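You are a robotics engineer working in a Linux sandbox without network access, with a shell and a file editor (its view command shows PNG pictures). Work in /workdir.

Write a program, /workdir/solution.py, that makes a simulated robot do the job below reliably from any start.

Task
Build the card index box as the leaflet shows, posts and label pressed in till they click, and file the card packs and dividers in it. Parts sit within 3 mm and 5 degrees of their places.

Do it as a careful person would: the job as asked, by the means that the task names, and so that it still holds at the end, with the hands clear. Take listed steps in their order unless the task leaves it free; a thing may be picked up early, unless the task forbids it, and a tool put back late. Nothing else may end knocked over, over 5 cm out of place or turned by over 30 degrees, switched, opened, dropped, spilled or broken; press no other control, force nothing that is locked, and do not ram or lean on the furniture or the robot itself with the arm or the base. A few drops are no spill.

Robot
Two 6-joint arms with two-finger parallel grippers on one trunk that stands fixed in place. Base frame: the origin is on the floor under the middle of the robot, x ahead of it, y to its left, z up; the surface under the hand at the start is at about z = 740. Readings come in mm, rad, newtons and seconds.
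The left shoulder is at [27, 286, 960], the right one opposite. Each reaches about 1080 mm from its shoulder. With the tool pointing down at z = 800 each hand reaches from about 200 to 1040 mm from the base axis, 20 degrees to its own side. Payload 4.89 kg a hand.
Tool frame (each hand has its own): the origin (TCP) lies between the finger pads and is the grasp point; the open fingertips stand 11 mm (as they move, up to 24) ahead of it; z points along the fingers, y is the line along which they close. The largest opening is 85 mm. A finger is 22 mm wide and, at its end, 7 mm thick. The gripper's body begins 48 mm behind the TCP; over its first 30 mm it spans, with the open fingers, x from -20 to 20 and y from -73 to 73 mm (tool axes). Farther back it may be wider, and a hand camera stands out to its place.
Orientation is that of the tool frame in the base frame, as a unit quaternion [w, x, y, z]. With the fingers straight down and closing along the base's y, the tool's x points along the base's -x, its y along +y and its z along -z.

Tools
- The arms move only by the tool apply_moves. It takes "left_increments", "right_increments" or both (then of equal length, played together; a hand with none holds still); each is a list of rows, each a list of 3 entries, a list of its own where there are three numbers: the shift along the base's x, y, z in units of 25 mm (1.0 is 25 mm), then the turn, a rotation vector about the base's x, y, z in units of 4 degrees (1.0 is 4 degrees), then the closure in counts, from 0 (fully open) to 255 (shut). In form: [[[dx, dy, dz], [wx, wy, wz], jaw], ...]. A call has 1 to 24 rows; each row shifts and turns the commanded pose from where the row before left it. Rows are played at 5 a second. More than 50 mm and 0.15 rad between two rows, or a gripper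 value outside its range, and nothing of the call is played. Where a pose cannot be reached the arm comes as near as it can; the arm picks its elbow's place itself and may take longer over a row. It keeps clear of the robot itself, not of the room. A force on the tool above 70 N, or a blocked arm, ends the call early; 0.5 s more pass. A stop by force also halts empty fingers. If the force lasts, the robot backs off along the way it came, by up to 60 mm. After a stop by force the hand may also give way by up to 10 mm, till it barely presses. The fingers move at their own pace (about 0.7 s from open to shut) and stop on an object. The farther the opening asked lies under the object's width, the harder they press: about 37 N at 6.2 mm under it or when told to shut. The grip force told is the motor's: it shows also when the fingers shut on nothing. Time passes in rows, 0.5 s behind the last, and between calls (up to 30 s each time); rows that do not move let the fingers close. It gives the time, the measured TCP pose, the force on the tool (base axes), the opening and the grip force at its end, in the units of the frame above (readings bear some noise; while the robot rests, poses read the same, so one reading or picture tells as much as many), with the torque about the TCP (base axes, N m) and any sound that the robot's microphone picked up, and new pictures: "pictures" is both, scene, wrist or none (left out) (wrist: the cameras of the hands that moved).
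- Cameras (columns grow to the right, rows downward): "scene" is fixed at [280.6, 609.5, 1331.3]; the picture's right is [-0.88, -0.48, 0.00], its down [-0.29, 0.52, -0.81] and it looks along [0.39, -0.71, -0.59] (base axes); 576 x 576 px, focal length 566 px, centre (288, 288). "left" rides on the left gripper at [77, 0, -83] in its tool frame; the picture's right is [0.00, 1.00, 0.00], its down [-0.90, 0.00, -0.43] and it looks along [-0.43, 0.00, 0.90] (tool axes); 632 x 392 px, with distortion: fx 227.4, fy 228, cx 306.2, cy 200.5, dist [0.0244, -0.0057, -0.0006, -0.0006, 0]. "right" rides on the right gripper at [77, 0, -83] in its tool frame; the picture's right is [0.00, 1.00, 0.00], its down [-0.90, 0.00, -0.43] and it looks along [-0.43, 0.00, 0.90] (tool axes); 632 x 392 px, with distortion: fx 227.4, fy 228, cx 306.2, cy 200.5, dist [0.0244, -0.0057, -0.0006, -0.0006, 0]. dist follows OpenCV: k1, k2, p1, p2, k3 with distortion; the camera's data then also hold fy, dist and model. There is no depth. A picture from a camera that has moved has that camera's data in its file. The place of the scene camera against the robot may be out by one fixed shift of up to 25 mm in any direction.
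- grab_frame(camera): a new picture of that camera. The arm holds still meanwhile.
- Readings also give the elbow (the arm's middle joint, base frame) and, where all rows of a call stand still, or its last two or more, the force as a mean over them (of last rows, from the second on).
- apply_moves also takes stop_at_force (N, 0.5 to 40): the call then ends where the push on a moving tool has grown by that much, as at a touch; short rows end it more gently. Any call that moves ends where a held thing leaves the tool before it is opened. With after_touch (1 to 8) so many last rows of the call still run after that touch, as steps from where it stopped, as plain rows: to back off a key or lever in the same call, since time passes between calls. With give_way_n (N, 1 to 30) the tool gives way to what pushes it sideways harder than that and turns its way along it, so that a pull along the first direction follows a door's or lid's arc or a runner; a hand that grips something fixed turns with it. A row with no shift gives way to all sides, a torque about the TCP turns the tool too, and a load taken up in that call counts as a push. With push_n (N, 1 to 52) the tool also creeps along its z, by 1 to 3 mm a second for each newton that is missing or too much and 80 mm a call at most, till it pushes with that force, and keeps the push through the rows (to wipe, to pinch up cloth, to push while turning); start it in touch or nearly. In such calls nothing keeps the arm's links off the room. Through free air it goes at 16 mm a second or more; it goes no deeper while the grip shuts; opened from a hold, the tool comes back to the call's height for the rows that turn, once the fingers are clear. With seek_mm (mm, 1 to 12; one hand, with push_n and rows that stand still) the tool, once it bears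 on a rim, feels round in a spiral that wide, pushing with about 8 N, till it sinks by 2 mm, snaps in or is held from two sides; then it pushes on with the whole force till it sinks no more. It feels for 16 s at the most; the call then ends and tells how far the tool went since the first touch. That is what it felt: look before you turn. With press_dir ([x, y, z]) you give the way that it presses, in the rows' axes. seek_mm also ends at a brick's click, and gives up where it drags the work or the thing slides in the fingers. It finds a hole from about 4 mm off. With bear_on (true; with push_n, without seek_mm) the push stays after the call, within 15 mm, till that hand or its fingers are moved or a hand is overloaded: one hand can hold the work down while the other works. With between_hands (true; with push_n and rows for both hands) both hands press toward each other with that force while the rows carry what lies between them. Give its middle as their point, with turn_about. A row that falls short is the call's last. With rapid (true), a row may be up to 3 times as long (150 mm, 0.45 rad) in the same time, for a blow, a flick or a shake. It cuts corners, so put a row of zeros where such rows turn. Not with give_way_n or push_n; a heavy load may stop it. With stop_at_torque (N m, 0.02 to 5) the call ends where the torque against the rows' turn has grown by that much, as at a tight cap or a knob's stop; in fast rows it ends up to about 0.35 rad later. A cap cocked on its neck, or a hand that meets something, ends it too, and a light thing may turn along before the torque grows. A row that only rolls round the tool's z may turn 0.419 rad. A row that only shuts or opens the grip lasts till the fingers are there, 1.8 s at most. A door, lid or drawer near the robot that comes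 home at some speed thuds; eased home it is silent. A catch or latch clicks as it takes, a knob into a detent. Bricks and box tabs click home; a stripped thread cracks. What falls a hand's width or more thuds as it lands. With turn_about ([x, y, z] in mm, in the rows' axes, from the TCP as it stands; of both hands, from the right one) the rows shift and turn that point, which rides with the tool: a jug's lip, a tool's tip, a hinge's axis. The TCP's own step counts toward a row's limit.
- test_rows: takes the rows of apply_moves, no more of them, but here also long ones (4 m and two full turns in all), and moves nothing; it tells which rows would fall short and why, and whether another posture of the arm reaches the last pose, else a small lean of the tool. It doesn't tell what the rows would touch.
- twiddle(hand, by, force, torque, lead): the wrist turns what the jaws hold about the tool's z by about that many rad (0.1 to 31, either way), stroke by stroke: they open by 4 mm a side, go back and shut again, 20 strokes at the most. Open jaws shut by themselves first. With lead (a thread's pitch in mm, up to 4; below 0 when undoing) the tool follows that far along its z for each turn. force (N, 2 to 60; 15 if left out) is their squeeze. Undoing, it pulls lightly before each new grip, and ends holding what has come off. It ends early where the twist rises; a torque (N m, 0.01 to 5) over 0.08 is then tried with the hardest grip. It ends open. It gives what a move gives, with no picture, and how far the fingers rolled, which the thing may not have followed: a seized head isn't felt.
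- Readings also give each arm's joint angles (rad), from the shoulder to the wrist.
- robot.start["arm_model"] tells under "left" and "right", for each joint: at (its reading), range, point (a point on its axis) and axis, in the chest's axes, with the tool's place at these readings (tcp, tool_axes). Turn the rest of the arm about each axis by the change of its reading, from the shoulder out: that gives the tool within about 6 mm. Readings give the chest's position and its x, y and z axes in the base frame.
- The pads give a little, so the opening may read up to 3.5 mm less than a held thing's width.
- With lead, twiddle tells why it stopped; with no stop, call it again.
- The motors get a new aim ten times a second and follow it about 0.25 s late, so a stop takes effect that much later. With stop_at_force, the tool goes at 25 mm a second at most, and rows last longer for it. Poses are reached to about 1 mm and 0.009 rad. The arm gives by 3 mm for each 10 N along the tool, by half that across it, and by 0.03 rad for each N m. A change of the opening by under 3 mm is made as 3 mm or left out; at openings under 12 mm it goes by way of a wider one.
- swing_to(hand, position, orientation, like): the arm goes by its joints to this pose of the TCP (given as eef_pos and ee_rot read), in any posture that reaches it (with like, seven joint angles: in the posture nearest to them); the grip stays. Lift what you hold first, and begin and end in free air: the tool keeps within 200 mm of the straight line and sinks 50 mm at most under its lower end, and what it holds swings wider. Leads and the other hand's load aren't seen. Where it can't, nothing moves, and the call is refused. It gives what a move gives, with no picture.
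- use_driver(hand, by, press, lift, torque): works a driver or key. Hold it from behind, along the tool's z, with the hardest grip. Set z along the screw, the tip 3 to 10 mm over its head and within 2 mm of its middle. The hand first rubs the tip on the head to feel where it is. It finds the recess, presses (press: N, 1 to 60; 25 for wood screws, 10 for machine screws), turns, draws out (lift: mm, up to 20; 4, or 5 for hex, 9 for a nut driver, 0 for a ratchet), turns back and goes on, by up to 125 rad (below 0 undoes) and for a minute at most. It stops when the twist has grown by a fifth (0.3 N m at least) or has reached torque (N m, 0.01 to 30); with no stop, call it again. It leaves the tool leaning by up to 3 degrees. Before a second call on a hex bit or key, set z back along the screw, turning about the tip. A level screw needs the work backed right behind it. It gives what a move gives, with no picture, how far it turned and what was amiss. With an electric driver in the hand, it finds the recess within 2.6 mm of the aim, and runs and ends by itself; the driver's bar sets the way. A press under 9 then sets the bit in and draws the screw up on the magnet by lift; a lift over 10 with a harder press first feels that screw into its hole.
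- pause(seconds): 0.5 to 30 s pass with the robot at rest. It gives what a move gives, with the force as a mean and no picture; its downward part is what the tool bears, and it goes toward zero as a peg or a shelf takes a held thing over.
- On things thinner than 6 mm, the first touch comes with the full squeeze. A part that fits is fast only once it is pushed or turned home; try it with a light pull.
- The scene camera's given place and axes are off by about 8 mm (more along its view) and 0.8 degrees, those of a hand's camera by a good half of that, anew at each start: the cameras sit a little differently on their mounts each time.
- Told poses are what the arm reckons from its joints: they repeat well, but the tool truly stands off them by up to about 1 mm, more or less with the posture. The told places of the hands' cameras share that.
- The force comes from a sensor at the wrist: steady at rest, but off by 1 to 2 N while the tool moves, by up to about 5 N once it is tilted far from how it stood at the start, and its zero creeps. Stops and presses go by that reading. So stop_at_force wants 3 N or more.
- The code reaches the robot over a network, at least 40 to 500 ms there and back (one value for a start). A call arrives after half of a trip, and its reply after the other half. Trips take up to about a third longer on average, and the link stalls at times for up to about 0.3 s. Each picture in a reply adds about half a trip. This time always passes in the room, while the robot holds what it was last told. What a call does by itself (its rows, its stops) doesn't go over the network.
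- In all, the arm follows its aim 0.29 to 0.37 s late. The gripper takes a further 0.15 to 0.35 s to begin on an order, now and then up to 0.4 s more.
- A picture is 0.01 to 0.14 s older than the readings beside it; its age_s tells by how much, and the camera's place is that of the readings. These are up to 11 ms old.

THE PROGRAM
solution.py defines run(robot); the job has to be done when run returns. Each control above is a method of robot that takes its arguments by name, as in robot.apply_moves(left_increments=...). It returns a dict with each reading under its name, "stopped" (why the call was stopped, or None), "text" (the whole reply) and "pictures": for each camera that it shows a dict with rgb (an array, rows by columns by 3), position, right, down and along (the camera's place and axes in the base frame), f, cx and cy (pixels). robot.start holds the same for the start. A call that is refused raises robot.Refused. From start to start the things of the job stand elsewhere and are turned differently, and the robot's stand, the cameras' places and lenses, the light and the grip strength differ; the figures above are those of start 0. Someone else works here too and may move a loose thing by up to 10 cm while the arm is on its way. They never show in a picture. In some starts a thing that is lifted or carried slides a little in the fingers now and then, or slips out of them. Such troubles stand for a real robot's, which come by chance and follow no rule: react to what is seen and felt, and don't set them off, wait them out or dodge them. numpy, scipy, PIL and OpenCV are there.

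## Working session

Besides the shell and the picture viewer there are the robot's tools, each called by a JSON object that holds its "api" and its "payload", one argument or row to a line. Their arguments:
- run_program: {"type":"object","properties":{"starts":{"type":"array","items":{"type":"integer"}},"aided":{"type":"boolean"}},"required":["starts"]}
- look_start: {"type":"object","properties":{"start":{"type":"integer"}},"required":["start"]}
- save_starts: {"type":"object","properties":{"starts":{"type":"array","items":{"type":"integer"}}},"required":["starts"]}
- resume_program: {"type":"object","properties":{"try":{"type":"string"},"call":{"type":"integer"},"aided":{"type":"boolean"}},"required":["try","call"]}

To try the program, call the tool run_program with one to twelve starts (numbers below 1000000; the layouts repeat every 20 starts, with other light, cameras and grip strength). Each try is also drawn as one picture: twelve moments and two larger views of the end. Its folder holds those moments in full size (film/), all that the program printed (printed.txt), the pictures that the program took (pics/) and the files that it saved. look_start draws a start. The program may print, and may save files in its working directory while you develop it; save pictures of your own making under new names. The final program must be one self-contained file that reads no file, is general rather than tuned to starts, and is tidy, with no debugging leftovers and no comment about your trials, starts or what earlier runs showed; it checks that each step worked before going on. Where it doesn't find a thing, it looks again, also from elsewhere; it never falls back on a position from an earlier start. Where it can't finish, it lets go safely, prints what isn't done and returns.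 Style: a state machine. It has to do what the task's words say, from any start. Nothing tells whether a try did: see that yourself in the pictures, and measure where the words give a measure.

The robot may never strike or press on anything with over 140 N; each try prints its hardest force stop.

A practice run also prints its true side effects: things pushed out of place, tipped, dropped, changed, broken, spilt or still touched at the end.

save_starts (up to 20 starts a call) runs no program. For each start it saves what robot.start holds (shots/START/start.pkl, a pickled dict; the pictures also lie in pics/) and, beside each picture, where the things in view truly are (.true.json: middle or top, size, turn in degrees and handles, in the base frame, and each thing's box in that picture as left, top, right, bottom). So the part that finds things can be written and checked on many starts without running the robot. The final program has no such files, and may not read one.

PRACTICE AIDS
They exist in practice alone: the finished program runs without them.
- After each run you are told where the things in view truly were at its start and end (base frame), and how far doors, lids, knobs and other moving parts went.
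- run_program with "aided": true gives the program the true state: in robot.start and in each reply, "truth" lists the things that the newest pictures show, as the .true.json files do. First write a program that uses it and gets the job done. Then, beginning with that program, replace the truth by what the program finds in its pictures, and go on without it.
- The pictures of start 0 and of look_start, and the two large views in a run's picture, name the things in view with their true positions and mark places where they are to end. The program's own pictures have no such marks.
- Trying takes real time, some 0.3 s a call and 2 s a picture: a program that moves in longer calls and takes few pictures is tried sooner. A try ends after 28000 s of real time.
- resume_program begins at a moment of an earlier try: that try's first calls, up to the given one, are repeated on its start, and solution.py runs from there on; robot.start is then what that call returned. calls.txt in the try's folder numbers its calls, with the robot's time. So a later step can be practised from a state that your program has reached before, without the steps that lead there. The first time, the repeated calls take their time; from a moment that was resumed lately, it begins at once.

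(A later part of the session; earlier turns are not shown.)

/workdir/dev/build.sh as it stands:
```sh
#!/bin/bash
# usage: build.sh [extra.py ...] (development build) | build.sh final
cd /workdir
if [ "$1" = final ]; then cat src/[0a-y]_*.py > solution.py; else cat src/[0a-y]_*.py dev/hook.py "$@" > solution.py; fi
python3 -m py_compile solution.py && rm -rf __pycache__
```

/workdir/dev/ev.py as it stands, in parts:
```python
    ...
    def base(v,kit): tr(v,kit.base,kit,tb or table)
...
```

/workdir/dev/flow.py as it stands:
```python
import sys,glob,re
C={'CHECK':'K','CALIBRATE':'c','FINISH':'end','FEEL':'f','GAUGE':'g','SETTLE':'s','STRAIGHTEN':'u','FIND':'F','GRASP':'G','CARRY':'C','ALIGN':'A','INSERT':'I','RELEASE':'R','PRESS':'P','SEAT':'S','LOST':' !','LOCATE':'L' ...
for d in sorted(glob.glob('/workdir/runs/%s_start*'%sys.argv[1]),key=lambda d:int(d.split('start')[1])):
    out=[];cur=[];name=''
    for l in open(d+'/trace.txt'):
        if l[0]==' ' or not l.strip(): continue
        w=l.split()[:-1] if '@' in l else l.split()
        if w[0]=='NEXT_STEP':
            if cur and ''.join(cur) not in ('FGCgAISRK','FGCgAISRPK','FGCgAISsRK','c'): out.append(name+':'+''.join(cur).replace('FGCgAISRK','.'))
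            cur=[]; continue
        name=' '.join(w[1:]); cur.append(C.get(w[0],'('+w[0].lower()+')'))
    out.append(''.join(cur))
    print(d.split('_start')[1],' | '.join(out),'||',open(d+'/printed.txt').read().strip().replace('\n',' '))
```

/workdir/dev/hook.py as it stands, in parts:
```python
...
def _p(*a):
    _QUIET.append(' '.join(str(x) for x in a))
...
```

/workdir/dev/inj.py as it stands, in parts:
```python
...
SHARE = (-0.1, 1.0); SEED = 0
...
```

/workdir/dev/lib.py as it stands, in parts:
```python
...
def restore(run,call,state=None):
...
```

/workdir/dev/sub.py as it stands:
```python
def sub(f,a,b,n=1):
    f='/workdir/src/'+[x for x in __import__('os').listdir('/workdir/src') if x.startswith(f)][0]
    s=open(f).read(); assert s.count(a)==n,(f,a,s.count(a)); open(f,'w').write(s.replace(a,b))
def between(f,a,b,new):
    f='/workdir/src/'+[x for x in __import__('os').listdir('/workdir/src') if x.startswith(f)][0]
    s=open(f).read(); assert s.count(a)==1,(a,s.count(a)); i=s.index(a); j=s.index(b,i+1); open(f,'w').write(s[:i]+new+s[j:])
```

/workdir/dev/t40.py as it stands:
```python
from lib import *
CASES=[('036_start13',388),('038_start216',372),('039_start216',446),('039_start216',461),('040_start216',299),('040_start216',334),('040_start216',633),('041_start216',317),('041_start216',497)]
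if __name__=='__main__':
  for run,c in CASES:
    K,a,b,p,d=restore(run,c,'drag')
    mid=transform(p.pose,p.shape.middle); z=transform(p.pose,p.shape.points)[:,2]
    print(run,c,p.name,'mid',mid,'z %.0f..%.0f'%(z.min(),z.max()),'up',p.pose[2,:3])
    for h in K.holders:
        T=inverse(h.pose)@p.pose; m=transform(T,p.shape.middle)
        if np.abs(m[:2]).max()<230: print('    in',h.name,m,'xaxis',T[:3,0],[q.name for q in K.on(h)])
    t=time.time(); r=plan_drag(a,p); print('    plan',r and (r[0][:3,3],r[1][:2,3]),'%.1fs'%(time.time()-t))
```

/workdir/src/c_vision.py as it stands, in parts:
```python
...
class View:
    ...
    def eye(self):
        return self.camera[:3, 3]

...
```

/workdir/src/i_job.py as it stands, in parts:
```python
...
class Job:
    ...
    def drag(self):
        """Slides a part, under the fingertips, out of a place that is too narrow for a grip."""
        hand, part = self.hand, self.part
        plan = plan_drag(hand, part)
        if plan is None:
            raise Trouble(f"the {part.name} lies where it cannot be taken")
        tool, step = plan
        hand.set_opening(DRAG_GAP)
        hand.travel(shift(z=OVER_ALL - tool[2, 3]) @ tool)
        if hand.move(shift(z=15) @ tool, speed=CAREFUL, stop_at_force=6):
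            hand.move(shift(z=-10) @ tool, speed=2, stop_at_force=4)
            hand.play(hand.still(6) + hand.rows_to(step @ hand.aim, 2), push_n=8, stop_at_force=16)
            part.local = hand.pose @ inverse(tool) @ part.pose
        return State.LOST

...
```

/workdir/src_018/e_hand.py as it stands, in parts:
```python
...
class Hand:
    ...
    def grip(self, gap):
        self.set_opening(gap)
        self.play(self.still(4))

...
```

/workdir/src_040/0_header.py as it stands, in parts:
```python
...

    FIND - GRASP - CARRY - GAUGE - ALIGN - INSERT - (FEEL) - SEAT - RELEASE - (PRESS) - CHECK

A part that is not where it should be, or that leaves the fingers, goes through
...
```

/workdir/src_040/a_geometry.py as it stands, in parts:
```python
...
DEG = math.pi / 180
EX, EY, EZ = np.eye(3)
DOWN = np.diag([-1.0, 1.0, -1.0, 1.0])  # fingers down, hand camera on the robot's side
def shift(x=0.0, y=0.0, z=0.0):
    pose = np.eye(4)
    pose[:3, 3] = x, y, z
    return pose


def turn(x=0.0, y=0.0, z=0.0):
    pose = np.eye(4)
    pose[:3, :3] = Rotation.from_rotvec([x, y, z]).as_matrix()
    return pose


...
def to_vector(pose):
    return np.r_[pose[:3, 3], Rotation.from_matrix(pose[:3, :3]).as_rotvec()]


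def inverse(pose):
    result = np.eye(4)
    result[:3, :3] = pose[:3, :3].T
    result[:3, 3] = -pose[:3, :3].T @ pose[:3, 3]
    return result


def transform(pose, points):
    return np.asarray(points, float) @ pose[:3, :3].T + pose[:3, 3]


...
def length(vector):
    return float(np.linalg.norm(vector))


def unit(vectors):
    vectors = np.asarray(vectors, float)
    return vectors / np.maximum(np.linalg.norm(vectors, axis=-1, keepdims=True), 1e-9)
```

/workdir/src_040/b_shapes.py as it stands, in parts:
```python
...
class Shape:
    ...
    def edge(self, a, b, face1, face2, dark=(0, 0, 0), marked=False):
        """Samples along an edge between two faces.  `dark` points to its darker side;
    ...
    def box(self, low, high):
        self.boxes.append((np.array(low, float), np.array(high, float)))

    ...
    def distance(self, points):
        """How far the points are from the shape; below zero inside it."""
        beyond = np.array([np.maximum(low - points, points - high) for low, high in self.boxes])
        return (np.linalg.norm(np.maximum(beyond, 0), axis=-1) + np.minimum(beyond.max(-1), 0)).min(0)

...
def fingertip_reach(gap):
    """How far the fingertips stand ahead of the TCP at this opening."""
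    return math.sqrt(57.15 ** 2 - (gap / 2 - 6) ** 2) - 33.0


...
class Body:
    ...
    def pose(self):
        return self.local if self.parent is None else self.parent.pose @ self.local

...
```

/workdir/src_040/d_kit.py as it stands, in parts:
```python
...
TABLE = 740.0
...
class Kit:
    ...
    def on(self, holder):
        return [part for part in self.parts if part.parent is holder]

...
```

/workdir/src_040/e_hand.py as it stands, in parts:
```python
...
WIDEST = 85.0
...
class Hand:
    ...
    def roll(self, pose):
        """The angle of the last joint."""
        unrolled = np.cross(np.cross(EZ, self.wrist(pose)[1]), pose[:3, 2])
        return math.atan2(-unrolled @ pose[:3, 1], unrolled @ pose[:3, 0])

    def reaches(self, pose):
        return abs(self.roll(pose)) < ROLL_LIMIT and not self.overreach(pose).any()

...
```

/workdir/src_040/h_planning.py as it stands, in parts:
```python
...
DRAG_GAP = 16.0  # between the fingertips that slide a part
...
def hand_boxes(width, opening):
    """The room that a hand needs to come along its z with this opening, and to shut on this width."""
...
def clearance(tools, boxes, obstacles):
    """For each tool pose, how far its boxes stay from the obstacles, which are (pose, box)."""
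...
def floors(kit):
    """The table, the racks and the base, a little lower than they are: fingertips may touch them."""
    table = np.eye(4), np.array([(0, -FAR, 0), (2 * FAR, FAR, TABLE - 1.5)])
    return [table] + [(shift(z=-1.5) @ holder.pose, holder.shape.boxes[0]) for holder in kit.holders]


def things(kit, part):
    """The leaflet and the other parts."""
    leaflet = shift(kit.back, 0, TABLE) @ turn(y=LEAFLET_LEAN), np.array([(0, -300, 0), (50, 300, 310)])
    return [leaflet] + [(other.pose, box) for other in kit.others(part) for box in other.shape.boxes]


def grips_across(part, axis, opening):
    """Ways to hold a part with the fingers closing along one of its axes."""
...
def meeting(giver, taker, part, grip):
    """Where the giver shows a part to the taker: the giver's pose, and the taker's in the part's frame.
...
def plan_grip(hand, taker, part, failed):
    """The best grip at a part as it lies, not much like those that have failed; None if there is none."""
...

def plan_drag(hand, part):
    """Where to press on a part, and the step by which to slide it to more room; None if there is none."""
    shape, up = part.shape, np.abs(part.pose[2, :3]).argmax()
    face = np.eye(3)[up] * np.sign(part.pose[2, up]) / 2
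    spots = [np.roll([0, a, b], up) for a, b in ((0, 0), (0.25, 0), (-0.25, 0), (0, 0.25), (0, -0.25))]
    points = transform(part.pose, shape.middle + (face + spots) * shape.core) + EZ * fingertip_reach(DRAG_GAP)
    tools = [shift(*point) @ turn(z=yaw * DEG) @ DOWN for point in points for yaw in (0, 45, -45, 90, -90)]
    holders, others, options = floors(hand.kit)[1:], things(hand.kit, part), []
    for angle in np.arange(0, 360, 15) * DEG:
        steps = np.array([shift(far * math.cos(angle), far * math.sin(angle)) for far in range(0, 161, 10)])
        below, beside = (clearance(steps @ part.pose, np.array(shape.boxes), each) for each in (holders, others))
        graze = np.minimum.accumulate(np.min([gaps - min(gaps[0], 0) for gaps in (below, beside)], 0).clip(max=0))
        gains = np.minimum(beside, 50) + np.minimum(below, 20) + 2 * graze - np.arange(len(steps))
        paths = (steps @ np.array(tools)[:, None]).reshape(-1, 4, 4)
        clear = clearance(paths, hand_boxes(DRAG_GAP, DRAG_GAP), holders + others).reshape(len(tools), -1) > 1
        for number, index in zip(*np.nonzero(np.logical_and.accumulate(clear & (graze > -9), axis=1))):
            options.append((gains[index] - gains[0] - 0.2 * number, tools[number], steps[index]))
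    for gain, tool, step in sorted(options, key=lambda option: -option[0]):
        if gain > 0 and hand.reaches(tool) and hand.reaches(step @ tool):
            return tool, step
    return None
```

```bash
cd /workdir/dev; python3 - <<'E'
import re
f='/workdir/src/h_planning.py'; s=open(f).read(); i=s.index('def plan_drag')
s=s[:i]+'''def drag_spots(part, face):
    """Where fingertips can take a part along, and in which directions: on its upper face, or, if it is
    thin and lies aslant, behind its raised edge."""
    shape, up, slope = part.shape, np.abs(face).argmax(), part.pose[:2, :3] @ face
    if shape.core[up] > 6 or length(slope) < 8 * DEG:
        spots = [np.roll([0, a, b], up) for a, b in ((0, 0), (0.25, 0), (-0.25, 0), (0, 0.25), (0, -0.25))]
        return transform(part.pose, shape.middle + (face / 2 + spots) * shape.core), np.arange(0, 360, 15) * DEG
    middle, outline = transform(part.pose, shape.middle)[:2], transform(part.pose, shape.points)
    behind = ((middle - outline[:, :2]) @ unit(slope)).max() + 20
    return [np.r_[middle - behind * unit(slope), outline[:, 2].max()]], [math.atan2(slope[1], slope[0])]


def drag_gains(kit, part, face, steps):
    """How good it is to slide a part by each of these steps: the room for a grip at it, less the
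    costs of the way, of grazing things and of tipping off what it lies on."""
    shape, holders, others = part.shape, floors(kit)[1:], things(kit, part)
    lowest = transform(part.pose, shape.points)[:, 2].min()
    walls = others + [(pose, box) for pose, box in holders if pose[2, 3] + box[1][2] > lowest]
    axis = np.where(face == 0, shape.core, np.inf).argmin()
    width, opening = shape.core[axis], min(shape.core[axis] + 12, WIDEST)
    grips = [grip.tool for grip in grips_across(part, axis, opening) if grip.depth == 4]
    tools = part.pose @ np.array([tool for tool in grips if tool[:3, 2] @ face < -0.99])
    room = clearance((steps[:, :, None] @ tools).reshape(-1, 4, 4), hand_boxes(width, opening), walls)
    gains = np.minimum(room.reshape(*steps.shape[:2], -1).max(2), 12) - np.arange(steps.shape[1]) / 2
    for obstacles in (holders, others):
        gaps = clearance((steps @ part.pose).reshape(-1, 4, 4), np.array(shape.boxes), obstacles).reshape(gains.shape)
        graze = np.minimum.accumulate((gaps - min(gaps[0, 0], 0)).clip(max=0), axis=1)
        gains += np.where(graze > -9, graze, -np.inf)
    below = np.r_[transform(part.pose, shape.middle)[:2], TABLE + 7] + steps[..., :3, 3]
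    borne = np.any([holder.shape.distance(transform(inverse(holder.pose), below)) < -6 for holder in kit.holders], 0)
    return gains - gains[0, 0] - 6 * (borne[0, 0] & ~borne)


def plan_drag(hand, part):
    """Where to put the fingertips, and the step by which to slide a part to more room; None if there is none."""
    up = np.abs(part.pose[2, :3]).argmax()
    face = np.eye(3)[up] * np.sign(part.pose[2, up])
    points, angles = drag_spots(part, face)
    steps = np.array([[shift(far * math.cos(angle), far * math.sin(angle)) for far in range(0, 161, 10)]
                      for angle in angles])
    gains, options = drag_gains(hand.kit, part, face, steps), []
    obstacles = floors(hand.kit)[1:] + things(hand.kit, part)
    for number, (point, yaw) in enumerate(product(points, (0, 45, -45, 90, -90))):
        tool = shift(*point + EZ * fingertip_reach(DRAG_GAP)) @ turn(z=yaw * DEG) @ DOWN
        gaps = clearance((steps @ tool).reshape(-1, 4, 4), hand_boxes(DRAG_GAP, DRAG_GAP), obstacles)
        clear = np.logical_and.accumulate(gaps.reshape(gains.shape) > 1, axis=1) & (gains > 0)
        options += [(gain - 0.05 * number, tool, step) for gain, step in zip(gains[clear], steps[clear])]
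    for _, tool, step in sorted(options, key=lambda option: -option[0]):
        if hand.reaches(tool) and hand.reaches(step @ tool):
            return tool, step
    return None


'''
open(f,'w').write(s)
E
cat > t41.py <<'E'
from t40 import *
for run,c in CASES:
    K,a,b,p,d=restore(run,c,'drag')
    t=time.time(); r=plan_drag(a,p); print(run,c,p.name,'plan',r and (r[0][:3,3],r[1][:2,3]),'%.1fs'%(time.time()-t))
    if r:
        p.local=r[1]@p.pose; G=plan_grip(a,b,p,[]); print('    then',G and (G.width,G.opening,G.depth,meeting(a,b,p,G) is not None), [transform(inverse(h.pose),transform(p.pose,p.shape.middle)) for h in K.holders[2:]])
E
python3 t41.py
```

```text
036_start13 388 blue divider plan (array([730.29, 205.25, 783.99]), array([-25. ,  43.3])) 1.6s
    then (np.float64(80.0), 85.0, 4, True) [array([-43.13, 100.76,  18.87])]
038_start216 372 green divider plan None 0.1s
039_start216 446 blue pack plan (array([689.45,  51.69, 853.51]), array([-48.3 , -12.94])) 1.6s
    then (np.float64(22.0), np.float64(34.0), 9, False) [array([247.46, -26.45,  53.28])]
039_start216 461 blue pack plan None 1.7s
040_start216 299 left panel plan (array([611.52, 244.8 , 784.57]), array([-34.64,  20.  ])) 1.5s
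    then (np.float64(58.0), np.float64(70.0), 1, True) [array([-10.01, -77.26,  19.  ])]
040_start216 334 left panel plan (array([539.52, 245.64, 790.1 ]), array([-30.  ,  -0.16])) 0.1s
    then None [array([   9.59, -192.97,   12.54])]
040_start216 633 green divider plan (array([733.63, 254.33, 847.38]), array([ 0., 40.])) 1.7s
    then (np.float64(2.0), np.float64(14.0), 15, False) [array([-38.87, 102.71,  50.78])]
041_start216 317 left panel plan (array([534.52, 245.17, 787.14]), array([-30.  ,   0.17])) 0.1s
    then None [array([   9.06, -196.44,   10.84])]
041_start216 497 left panel plan (array([532.15, 247.37, 785.61]), array([-30.  ,   0.43])) 0.1s
    then None [array([   6.5 , -199.58,   10.21])]
```

```bash
cd /workdir/dev; sed -n 341,352p ../runs/039_start216/trace.txt | cut -c1-220; sed -n 365,385p ../runs/039_start216/trace.txt | cut -c1-200; python3 - <<'E'
from t40 import *
K,a,b,p,d=restore('039_start216',461,'drag')
print(to_vector(inverse(K.base.pose)@p.pose), K.back, K.base.pose[:3,3])
up=2; face=np.eye(3)[2]
pts,ang=drag_spots(p,face)
steps = np.array([[shift(far * math.cos(x), far * math.sin(x)) for far in range(0, 161, 10)] for x in ang])
g=drag_gains(K,p,face,steps); print(g[10:16,:8])
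for pt in pts:
    for yaw in (0,90):
        tool = shift(*pt + EZ * fingertip_reach(DRAG_GAP)) @ turn(z=yaw * DEG) @ DOWN
        print(pt,yaw,clearance(tool[None],hand_boxes(DRAG_GAP,DRAG_GAP),things(K,p)))
E
```

```text
DRAG blue pack @446
   #447 t1072 r 9  [690.1  51.5 890.2] e [ 0.65 -0.19  0.2 ] F [-0.2  0.5  0.2] T [-0.08 -0.05 -0.01] gap 15.6 0.0  
   #448 t1074 r 2 {'stop_at_force': 6} [689.8  51.5 868.8] e [ 0.35 -0.19  0.29] F [ 0.1 -0.2  0.6] T [ 0.03  0.   -0.01] gap 15.6 0.1  
   #449 t1077 r 13 {'stop_at_force': 4} [690.4  51.8 857.9] e [ 0.95  0.11 14.39] F [-0.2 -0.2  1.1] T [ 0.05 -0.01  0.  ] gap 15.6 0.1 stopped in row 9 (right hand): touch; the commanded pose now {'stopped in row 9 (rig
   #450 t1079 r 5 {'push_n': 6, 'stop_at_force': 12} [670.3  47.9 856.9] e [-0.78  1.28 -1.  ] F [0.3 2.5 5.1] T [ 0.11  0.11 -0.02] gap 15.6 0.1  
LOST blue pack @450
   #451 t1081 l 5  [ 599.8  420.4 1170.7] e [-0.2  0.4  0.7] F [-0.5 -0.3  0. ] T [ 0.03 -0.05  0.01] gap 85.2 0.0  
   #452 t1082 r 5  [670.3  46.5 905.1] e [ 0.  -1.1 -1.8] F [0.3 0.1 0.2] T [ 0.02  0.05 -0.03] gap 15.6 0.0  
   #453 t1084 l 2  [ 600.   420.4 1120.8] e [0.  0.4 0.8] F [-0.7 -1.   1.3] T [ 0.12 -0.07  0.03] gap 85.2 0.1  
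LOCATE blue pack @453
   #454 t1086 r 6  [702.3  12.7 953.1] e [ 0.03 -1.85 -2.15] F [ 0.   0.3 -0.2] T [-0.02  0.01 -0.02] gap 85.2 0.1  
   #455 t1087 r 1  [702.3  12.9 953.2] e [ 0.03 -1.65 -2.05] F [ 0.2  0.1 -0.6] T [ 0.01  0.04 -0.02] gap 85.2 0.0  
      fit card rack 2 sup 0.91 [-0.   -0.06 -0.06 -0.    0.    0.01]
      fit card rack 2 sup 0.91 [-0.   -0.06 -0.06 -0.    0.    0.01]
      fit panel rack 1 sup 0.97 [ 0.01 -0.04 -0.06  0.   -0.   -0.01]
      fit panel rack 1 sup 0.97 [ 0.01 -0.04 -0.06  0.   -0.   -0.01]
    located (array([679.16,  17.44, 791.14]), array([ 0.  , -0.36,  0.93]), 'sup 0.98')
PICK_UP blue pack @461
    plan none
DRAG blue pack @461
GIVE_UP blue pack @461
   #462 t1109 l 5  [ 599.9  419.6 1170.8] e [-0.1 -0.4  0.8] F [-1.  -1.  -0.1] T [ 0.14 -0.12  0.01] gap 85.2 0.1  
   #463 t1110 l 2  [ 600.2  419.7 1120.9] e [ 0.2 -0.3  0.9] F [-0.7 -1.2  0.5] T [ 0.16 -0.06  0.03] gap 85.2 0.1  
   #464 t1112 r 5  [654.1 100.3 991.4] e [-0.45 -0.48 -0.66] F [ 1.1 -0.4 -0.7] T [ 0.    0.14 -0.09] gap 85.2 0.0  
   #465 t1116 r 16  [ 599.5 -420.6 1119.1] e [-0.5 -0.6 -0.9] F [0.  0.1 0. ] T [-0.02 -0.01 -0.01] gap 85.2 0.0  
FINISH blue pack @465
   #466 t1117 l 1  [ 600.1  420.  1120.9] e [0.1 0.  0.9] F [-0.1 -0.7  0.1] T [0.08 0.02 0.02] gap 85.2 0.0  
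   #467 t1118 r 1  [ 599.6 -420.6 1119.1] e [-0.4 -0.6 -0.9] F [ 0.1 -0.1  0.1] T [ 0.01  0.   -0.01] gap 85.2 0.0  
[ 0.68 -0.21 15.75 -0.37 -0.   -0.  ] 827.1961230657253 [665.58  17.55 739.98]
[[ 0.    4.59  4.53 11.91 10.72 12.79  -inf  -inf]
 [ 0.    5.6   6.51 10.77 16.31 20.4  15.76  -inf]
 [ 0.    6.01  7.31 10.29 17.92 21.84 13.12  -inf]
 [ 0.    5.78  6.86 10.55 16.99 21.82 14.56  -inf]
 [ 0.    4.93  5.22 11.51 13.34 16.38  -inf  -inf]
 [ 0.    3.52  8.3  10.55  3.23  -inf  -inf  -inf]]
[692.93  18.01 826.55] 0 [-1.43]
[692.93  18.01 826.55] 90 [-1.43]
[694.08 -13.72 826.61] 0 [-10.51]
[694.08 -13.72 826.61] 90 [-1.36]
[691.78  49.74 826.49] 0 [-1.49]
[691.78  49.74 826.49] 90 [-1.49]
[698.05  18.19 824.56] 0 [-3.42]
[698.05  18.19 824.56] 90 [-3.42]
[687.81  17.83 828.55] 0 [-0.36]
[687.81  17.83 828.55] 90 [0.57]
```

```bash
cd /workdir/dev; python3 - <<'E'
from sub import *
sub('0_','''    FIND - GRASP - CARRY - GAUGE - ALIGN - INSERT - (FEEL) - SEAT - RELEASE - (PRESS) - CHECK
''','''    FIND - GRASP - CARRY - (MAKE_ROOM) - GAUGE - ALIGN - INSERT - (FEEL) - SEAT - (SETTLE) -
    RELEASE - (PRESS) - CHECK - (STRAIGHTEN)
''')
sub('i_','''"""Slides a part, under the fingertips, out of a place that is too narrow for a grip."""''','''"""Slides a part with the fingertips out of a place that is too narrow for a grip."""''')
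E
cat > m.py <<'E'

_RESUME=('040_start216', 299); _CAP=680; DROP=(); SHARE=(-0.2,0.4); SEED=3
_pd0 = plan_drag; _PD = []
def plan_drag(hand, part):
    r = _pd0(hand, part)
    if not _PD: _PD.append(1); return r[0], shift(-160, 0)
    _p('    drag', r and (r[0][:3, 3], r[1][:2, 3])); return r
E
./build.sh dev/inj.py dev/m.py; awk 'length>120' ../src/*.py
```

```text
(no output)
```

{"api": "resume_program", "payload": {
  "try": "040_start216",
  "call": 299
}}

```text
start 216: the program ran to its end; ended at 1361 s after 273 calls; force stops 0; side effects: none; picture: runs/042_start216/film.png
truly, at the start (base frame, mm): index box base middle [665.0, 19.0, 748.0], turned -88.0 degrees; long box panel middle [530.0, 255.0, 775.0], turned -90.0 degrees; short box panel middle [572.0, 255.0, 775.0], turned -90.0 degrees; long box panel middle [614.0, 255.0, 775.0], turned -90.0 degrees; short box panel middle [656.0, 255.0, 775.0], turned -90.0 degrees; red divider middle [695.0, 255.0, 795.0], turned -90.0 degrees; blue divider middle [737.0, 255.0, 795.0], turned -90.0 degrees; green divider middle [779.0, 255.0, 795.0], turned -90.0 degrees; pink card pack middle [769.0, -215.0, 784.0], turned -90.0 degrees; blue card pack middle [675.0, -320.0, 778.0], turned -178.0 degrees; green card pack middle [657.0, -215.0, 784.0], turned -90.0 degrees; grooved corner post middle [595.0, -149.0, 780.0], turned -90.0 degrees; grooved corner post middle [595.0, -193.0, 780.0], turned -90.0 degrees; grooved corner post middle [595.0, -237.0, 780.0], turned -90.0 degrees; grooved corner post middle [595.0, -281.0, 780.0], turned -90.0 degrees; brass label holder middle [537.0, -215.0, 763.0], turned -90.0 degrees
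truly, at the end (base frame, mm): index box base middle [666.0, 18.0, 748.0], turned -88.0 degrees; long box panel middle [735.0, 20.0, 785.0], turned -88.0 degrees; short box panel middle [671.0, 94.0, 785.0], turned 2.0 degrees; long box panel middle [611.0, 17.0, 785.0], turned -88.0 degrees; short box panel middle [675.0, -57.0, 785.0], turned -178.0 degrees; red divider middle [626.0, 17.0, 797.0], turned -88.0 degrees; blue divider middle [663.0, 18.0, 797.0], turned -88.0 degrees; green divider middle [698.0, 19.0, 797.0], turned -88.0 degrees; pink card pack middle [641.0, 18.0, 790.0], turned -88.0 degrees; blue card pack middle [677.0, 19.0, 790.0], turned -88.0 degrees; green card pack middle [713.0, 20.0, 790.0], turned -88.0 degrees; grooved corner post middle [733.0, 95.0, 782.0], turned -88.0 degrees; grooved corner post middle [737.0, -55.0, 782.0], turned -88.0 degrees; grooved corner post middle [609.0, 92.0, 782.0], turned -88.0 degrees; grooved corner post middle [613.0, -58.0, 782.0], turned -88.0 degrees; brass label holder middle [591.0, 16.0, 765.0], turned -88.0 degrees
The box is built and filled.
cpu 49 s, 572 calls, 49 looks
```

```bash
cd /workdir/dev; python3 flow.py 042 | cut -c1-1500; grep -A6 "^DRAG\|^MAKE_ROOM" ../runs/042_start216/trace.txt | cut -c1-200; grep "lean \|located\|plan " ../runs/042_start216/trace.txt
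```

```text
216 left panel:cpd !LpwhCgAISRK | blue pack:FLpC(make_room)gAISsRK | pink pack:FGC(make_room)gAISsRK | end || The box is built and filled. cpu 49 s, 572 calls, 49 looks
DRAG left panel @299
   #300 t700 l 10  [611.6 244.  889.3] e [ 0.08 -0.8  -0.7 ] F [-1.3 -0.5  0.5] T [ 0.07 -0.15  0.02] gap 16.3 0.0  
   #301 t705 l 8 {'stop_at_force': 6} [611.6 243.9 799.8] e [ 0.08 -0.9   0.23] F [-1.4 -0.4 -0.6] T [ 0.05 -0.16  0.01] gap 16.3 0.1  
   #302 t708 l 13 {'stop_at_force': 4} [612.  244.2 784.6] e [ 0.48 -0.6  10.03] F [-0.5 -0.9  0.3] T [ 0.16 -0.09  0.03] gap 16.3 0.2 stopped in row 11 (left hand): touch; the commanded pose now {'st
   #303 t713 l 24 {'push_n': 8, 'stop_at_force': 16} [577.1 244.5 784.5] e [125.1   0.3  -0.1] F [ 0.1 -0.5  6.9] T [ 0.06 -0.16  0.04] gap 16.3 0.1  
   #304 t719 l 24 {'push_n': 8, 'stop_at_force': 16} [528.8 244.1 784.8] e [-48.3  -0.4   0.3] F [-1.1 -0.9 -0.2] T [ 0.12 -0.15  0.02] gap 16.3 0.2 stopped in row 24 (left hand): touch; the commanded
LOST left panel @304
--
MAKE_ROOM blue pack @464
   #465 t1121 r 6 {'stop_at_force': 5} [661.9  18.2 897. ] e [-0.38 -0.59 -0.15] F [ 0.2  0.1 -1.1] T [-0.03  0.04  0.01] gap 22.1 40.0  
   #466 t1124 r 8 {'stop_at_force': 3} [676.5  19.3 897.7] e [-0.27  0.08  0.55] F [ 0.3  0.  -1.6] T [-0.02  0.05  0.  ] gap 22.1 39.8  
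GAUGE blue pack @466
   #467 t1126 r 5 {'stop_at_force': 5} [660.7  18.2 857.2] e [-0.64 -0.57  0.42] F [ 0.4 -0.4 -0.7] T [0.06 0.08 0.  ] gap 22.1 40.2  
   #468 t1128 r 2  [661.6  19.1 852.3] e [-0.62 -0.34 -0.09] F [ 0.   0.5 -1.2] T [-0.07  0.04  0.  ] gap 22.1 40.1  
    at [-0.09 -6.34 14.79  6.72 -0.18 -0.19]
--
MAKE_ROOM pink pack @522
   #523 t1253 r 6 {'stop_at_force': 5} [627.4 -24.  899.6] e [ 0.24 -0.12 -0.41] F [ 0.1 -0.3 -0.8] T [-0.01  0.04  0.01] gap 22.1 40.4  
   #524 t1256 r 8 {'stop_at_force': 3} [641.8 -23.7 900.3] e [ 0.14 -0.29  0.29] F [ 0.1 -0.4 -1.7] T [0.   0.04 0.  ] gap 22.1 40.6  
GAUGE pink pack @524
   #525 t1258 r 5 {'stop_at_force': 5} [625.8 -24.2 860.1] e [-0.43 -0.29  0.46] F [ 0.2 -0.3 -1.8] T [-0.02  0.03  0.02] gap 22.1 40.4  
   #526 t1260 r 2  [626.9 -24.1 855.4] e [-0.29 -0.7   0.1 ] F [-0.4  0.2 -1.3] T [-0.09 -0.03  0.  ] gap 22.1 40.0  
    at [ 0.42 -6.36 14.94  6.48 -0.13  0.07]
    plan none
    located (array([534.  , 244.84, 758.73]), array([0., 1., 0.]), 'sup 0.99')
    plan w58 o70 d1 tip [-44.  -0.  29.] tilt 0 clr 2.8 50.1 at [527.71 288.58 778.55]
    lean green divider 3.75 sup 0.90 
    located (array([ 675.2 , -319.9 ,  777.98]), array([ 0., -0.,  1.]), 'sup 0.98')
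    located (array([ 675.22, -320.02,  777.86]), array([-0.,  0.,  1.]), 'sup 0.98')
    plan USE o34 d12 tip [ 0.  0. 64.] tilt 0 clr 51.4 61.9 at [ 675.21 -320.02  827.79]
    lean blue divider -6.00 sup 0.77 
    lean red divider 4.25 sup 0.66 
```

View /workdir/runs/042_start216/film.png

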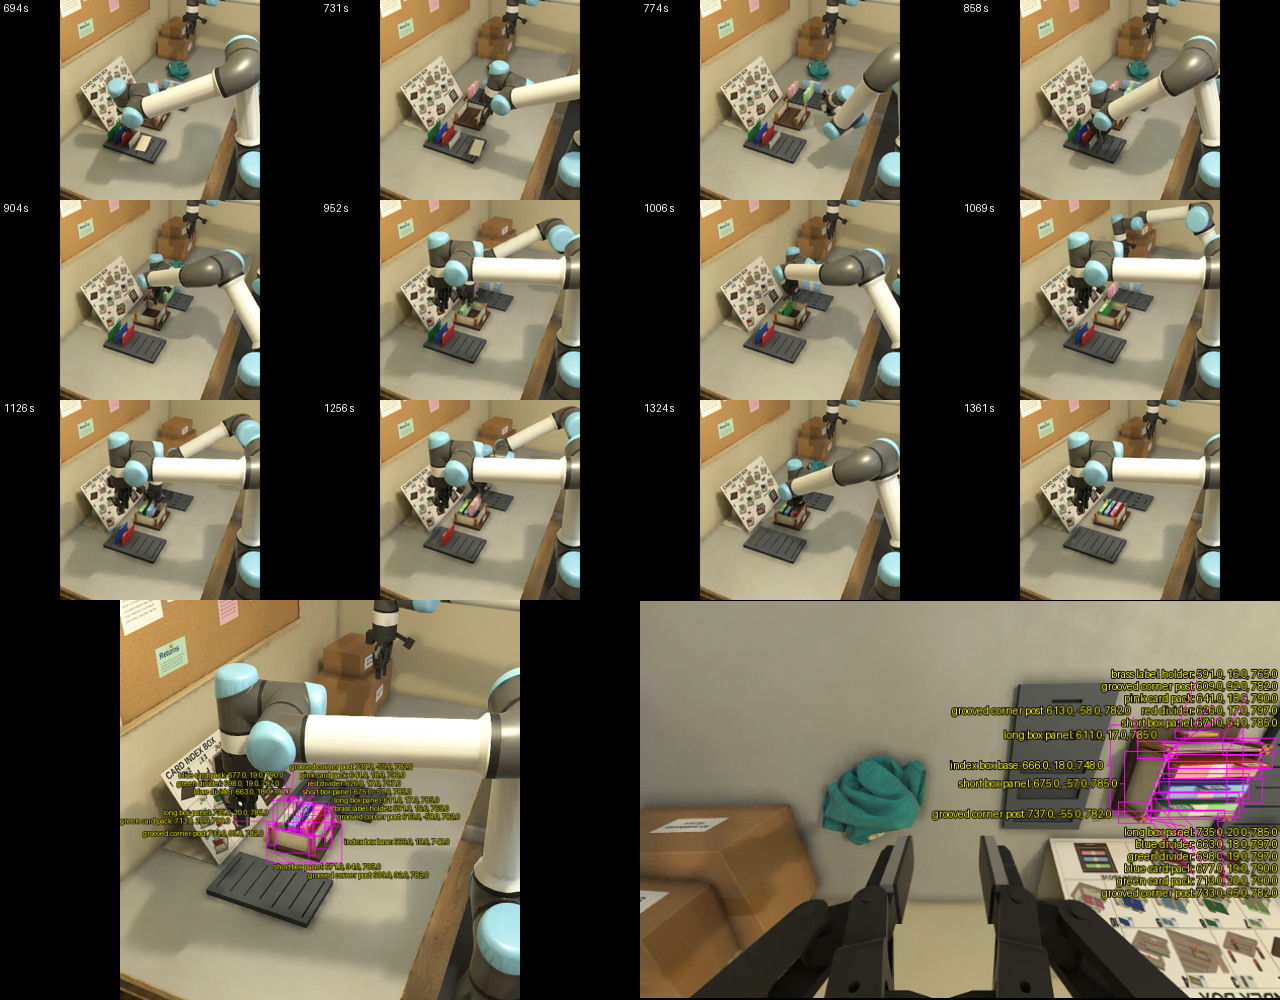

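```bash
cd /workdir; cp -r src src_042; dev/build.sh final; wc -l solution.py
```

```text
2048 solution.py
```

{"api": "run_program", "payload": {
  "starts": [201,210]
}}

```text
start 201: the program ran to its end; ended at 1637 s after 777 calls; force stops 0; side effects: none; picture: runs/043_start201/film.png
truly, at the start (base frame, mm): index box base middle [643.0, -7.0, 748.0], turned 93.0 degrees; long box panel middle [530.0, 255.0, 775.0], turned -90.0 degrees; short box panel middle [572.0, 255.0, 775.0], turned -90.0 degrees; long box panel middle [614.0, 255.0, 775.0], turned -90.0 degrees; short box panel middle [656.0, 255.0, 775.0], turned -90.0 degrees; red divider middle [695.0, 255.0, 795.0], turned -90.0 degrees; blue divider middle [737.0, 255.0, 795.0], turned -90.0 degrees; green divider middle [779.0, 255.0, 795.0], turned -90.0 degrees; pink card pack middle [769.0, -215.0, 784.0], turned -90.0 degrees; blue card pack middle [713.0, -215.0, 784.0], turned -90.0 degrees; green card pack middle [657.0, -215.0, 784.0], turned -90.0 degrees; grooved corner post middle [595.0, -149.0, 780.0], turned -90.0 degrees; grooved corner post middle [595.0, -193.0, 780.0], turned -90.0 degrees; grooved corner post middle [595.0, -237.0, 780.0], turned -90.0 degrees; grooved corner post middle [595.0, -281.0, 780.0], turned -90.0 degrees; brass label holder middle [537.0, -215.0, 763.0], turned -90.0 degrees
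truly, at the end (base frame, mm): index box base middle [644.0, -7.0, 748.0], turned 93.0 degrees; long box panel middle [574.0, -11.0, 785.0], turned 93.0 degrees; short box panel middle [640.0, -82.0, 785.0], turned -177.0 degrees; long box panel middle [698.0, -4.0, 785.0], turned 93.0 degrees; short box panel middle [632.0, 67.0, 785.0], turned 3.0 degrees; red divider middle [688.0, -5.0, 797.0], turned 93.0 degrees; blue divider middle [651.0, -6.0, 797.0], turned 93.0 degrees; green divider middle [614.0, -9.0, 797.0], turned 93.0 degrees; pink card pack middle [669.0, -6.0, 790.0], turned 93.0 degrees; blue card pack middle [633.0, -8.0, 790.0], turned 93.0 degrees; green card pack middle [597.0, -10.0, 790.0], turned 93.0 degrees; grooved corner post middle [579.0, -86.0, 782.0], turned 93.0 degrees; grooved corner post middle [570.0, 64.0, 782.0], turned 93.0 degrees; grooved corner post middle [702.0, -79.0, 782.0], turned 93.0 degrees; grooved corner post middle [694.0, 71.0, 782.0], turned 93.0 degrees; brass label holder middle [718.0, -3.0, 765.0], turned 93.0 degrees
The box is built and filled.

start 210: the program ran to its end; ended at 1308 s after 614 calls; force stops 0; side effects: none; picture: runs/043_start210/film.png
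truly, at the start (base frame, mm): index box base middle [681.0, -61.0, 748.0], turned -94.0 degrees; long box panel middle [580.0, 205.0, 775.0], turned -90.0 degrees; short box panel middle [622.0, 205.0, 775.0], turned -90.0 degrees; long box panel middle [664.0, 205.0, 775.0], turned -90.0 degrees; short box panel middle [706.0, 205.0, 775.0], turned -90.0 degrees; red divider middle [745.0, 205.0, 795.0], turned -90.0 degrees; blue divider middle [787.0, 205.0, 795.0], turned -90.0 degrees; green divider middle [829.0, 205.0, 795.0], turned -90.0 degrees; pink card pack middle [819.0, -265.0, 784.0], turned -90.0 degrees; blue card pack middle [763.0, -265.0, 784.0], turned -90.0 degrees; green card pack middle [707.0, -265.0, 784.0], turned -90.0 degrees; grooved corner post middle [645.0, -199.0, 780.0], turned -90.0 degrees; grooved corner post middle [645.0, -243.0, 780.0], turned -90.0 degrees; grooved corner post middle [645.0, -287.0, 780.0], turned -90.0 degrees; grooved corner post middle [645.0, -331.0, 780.0], turned -90.0 degrees; brass label holder middle [587.0, -265.0, 763.0], turned -90.0 degrees
truly, at the end (base frame, mm): index box base middle [681.0, -61.0, 748.0], turned -94.0 degrees; long box panel middle [751.0, -66.0, 785.0], turned -94.0 degrees; short box panel middle [694.0, 13.0, 785.0], turned -4.0 degrees; long box panel middle [627.0, -57.0, 785.0], turned -94.0 degrees; short box panel middle [683.0, -136.0, 785.0], turned 176.0 degrees; red divider middle [639.0, -57.0, 797.0], turned -94.0 degrees; blue divider middle [674.0, -61.0, 797.0], turned -94.0 degrees; green divider middle [710.0, -63.0, 797.0], turned -94.0 degrees; pink card pack middle [656.0, -59.0, 790.0], turned -94.0 degrees; blue card pack middle [692.0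, -62.0, 790.0], turned -94.0 degrees; green card pack middle [728.0, -64.0, 790.0], turned -94.0 degrees; grooved corner post middle [756.0, 9.0, 782.0], turned -94.0 degrees; grooved corner post middle [745.0, -141.0, 782.0], turned -94.0 degrees; grooved corner post middle [632.0, 18.0, 782.0], turned -94.0 degrees; grooved corner post middle [621.0, -132.0, 782.0], turned -94.0 degrees; brass label holder middle [607.0, -56.0, 765.0], turned -94.0 degrees
The box is built and filled.
```

```bash
cd /workdir/runs; for d in 043_* 037_* 036_* 042_*; do echo $d $(ls -tr --time-style=+%H:%M -l $d/pics | awk 'NR==2{a=$6} END{print a,$6}') $(stat -c %y $d/film.png | cut -c12-16) $(wc -l < $d/calls.txt) $(ls $d/pics/*.png | wc -l); done; ls 043_start201; head -5 043_start201/calls.txt | cut -c1-300; nproc; uptime
```

```text
043_start201 00:00 00:00 00:00 777 116
043_start210 00:00 00:00 00:00 614 104
037_start200 00:00 00:00 00:00 685 114
037_start203 00:00 00:00 00:00 677 113
037_start207 00:00 00:00 00:00 626 105
037_start209 00:00 00:00 00:00 850 135
037_start212 00:00 00:00 00:00 591 102
037_start216 00:00 00:00 00:00 571 106
036_start13 00:00 00:00 00:00 628 122
036_start15 00:00 00:00 00:00 746 115
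036_start2 00:00 00:00 00:00 609 108
042_start216 00:00 00:00 00:00 572 50
calls.txt
film
film.png
pics
printed.txt
solution.py
1 2.4 s apply_moves
2 5.2 s apply_moves
3 6.3 s apply_moves
4 9.7 s apply_moves
5 10.8 s apply_moves
2
 03:58:55 up 1 day,  3:45,  0 users,  load average: 0.00, 0.00, 0.00
```

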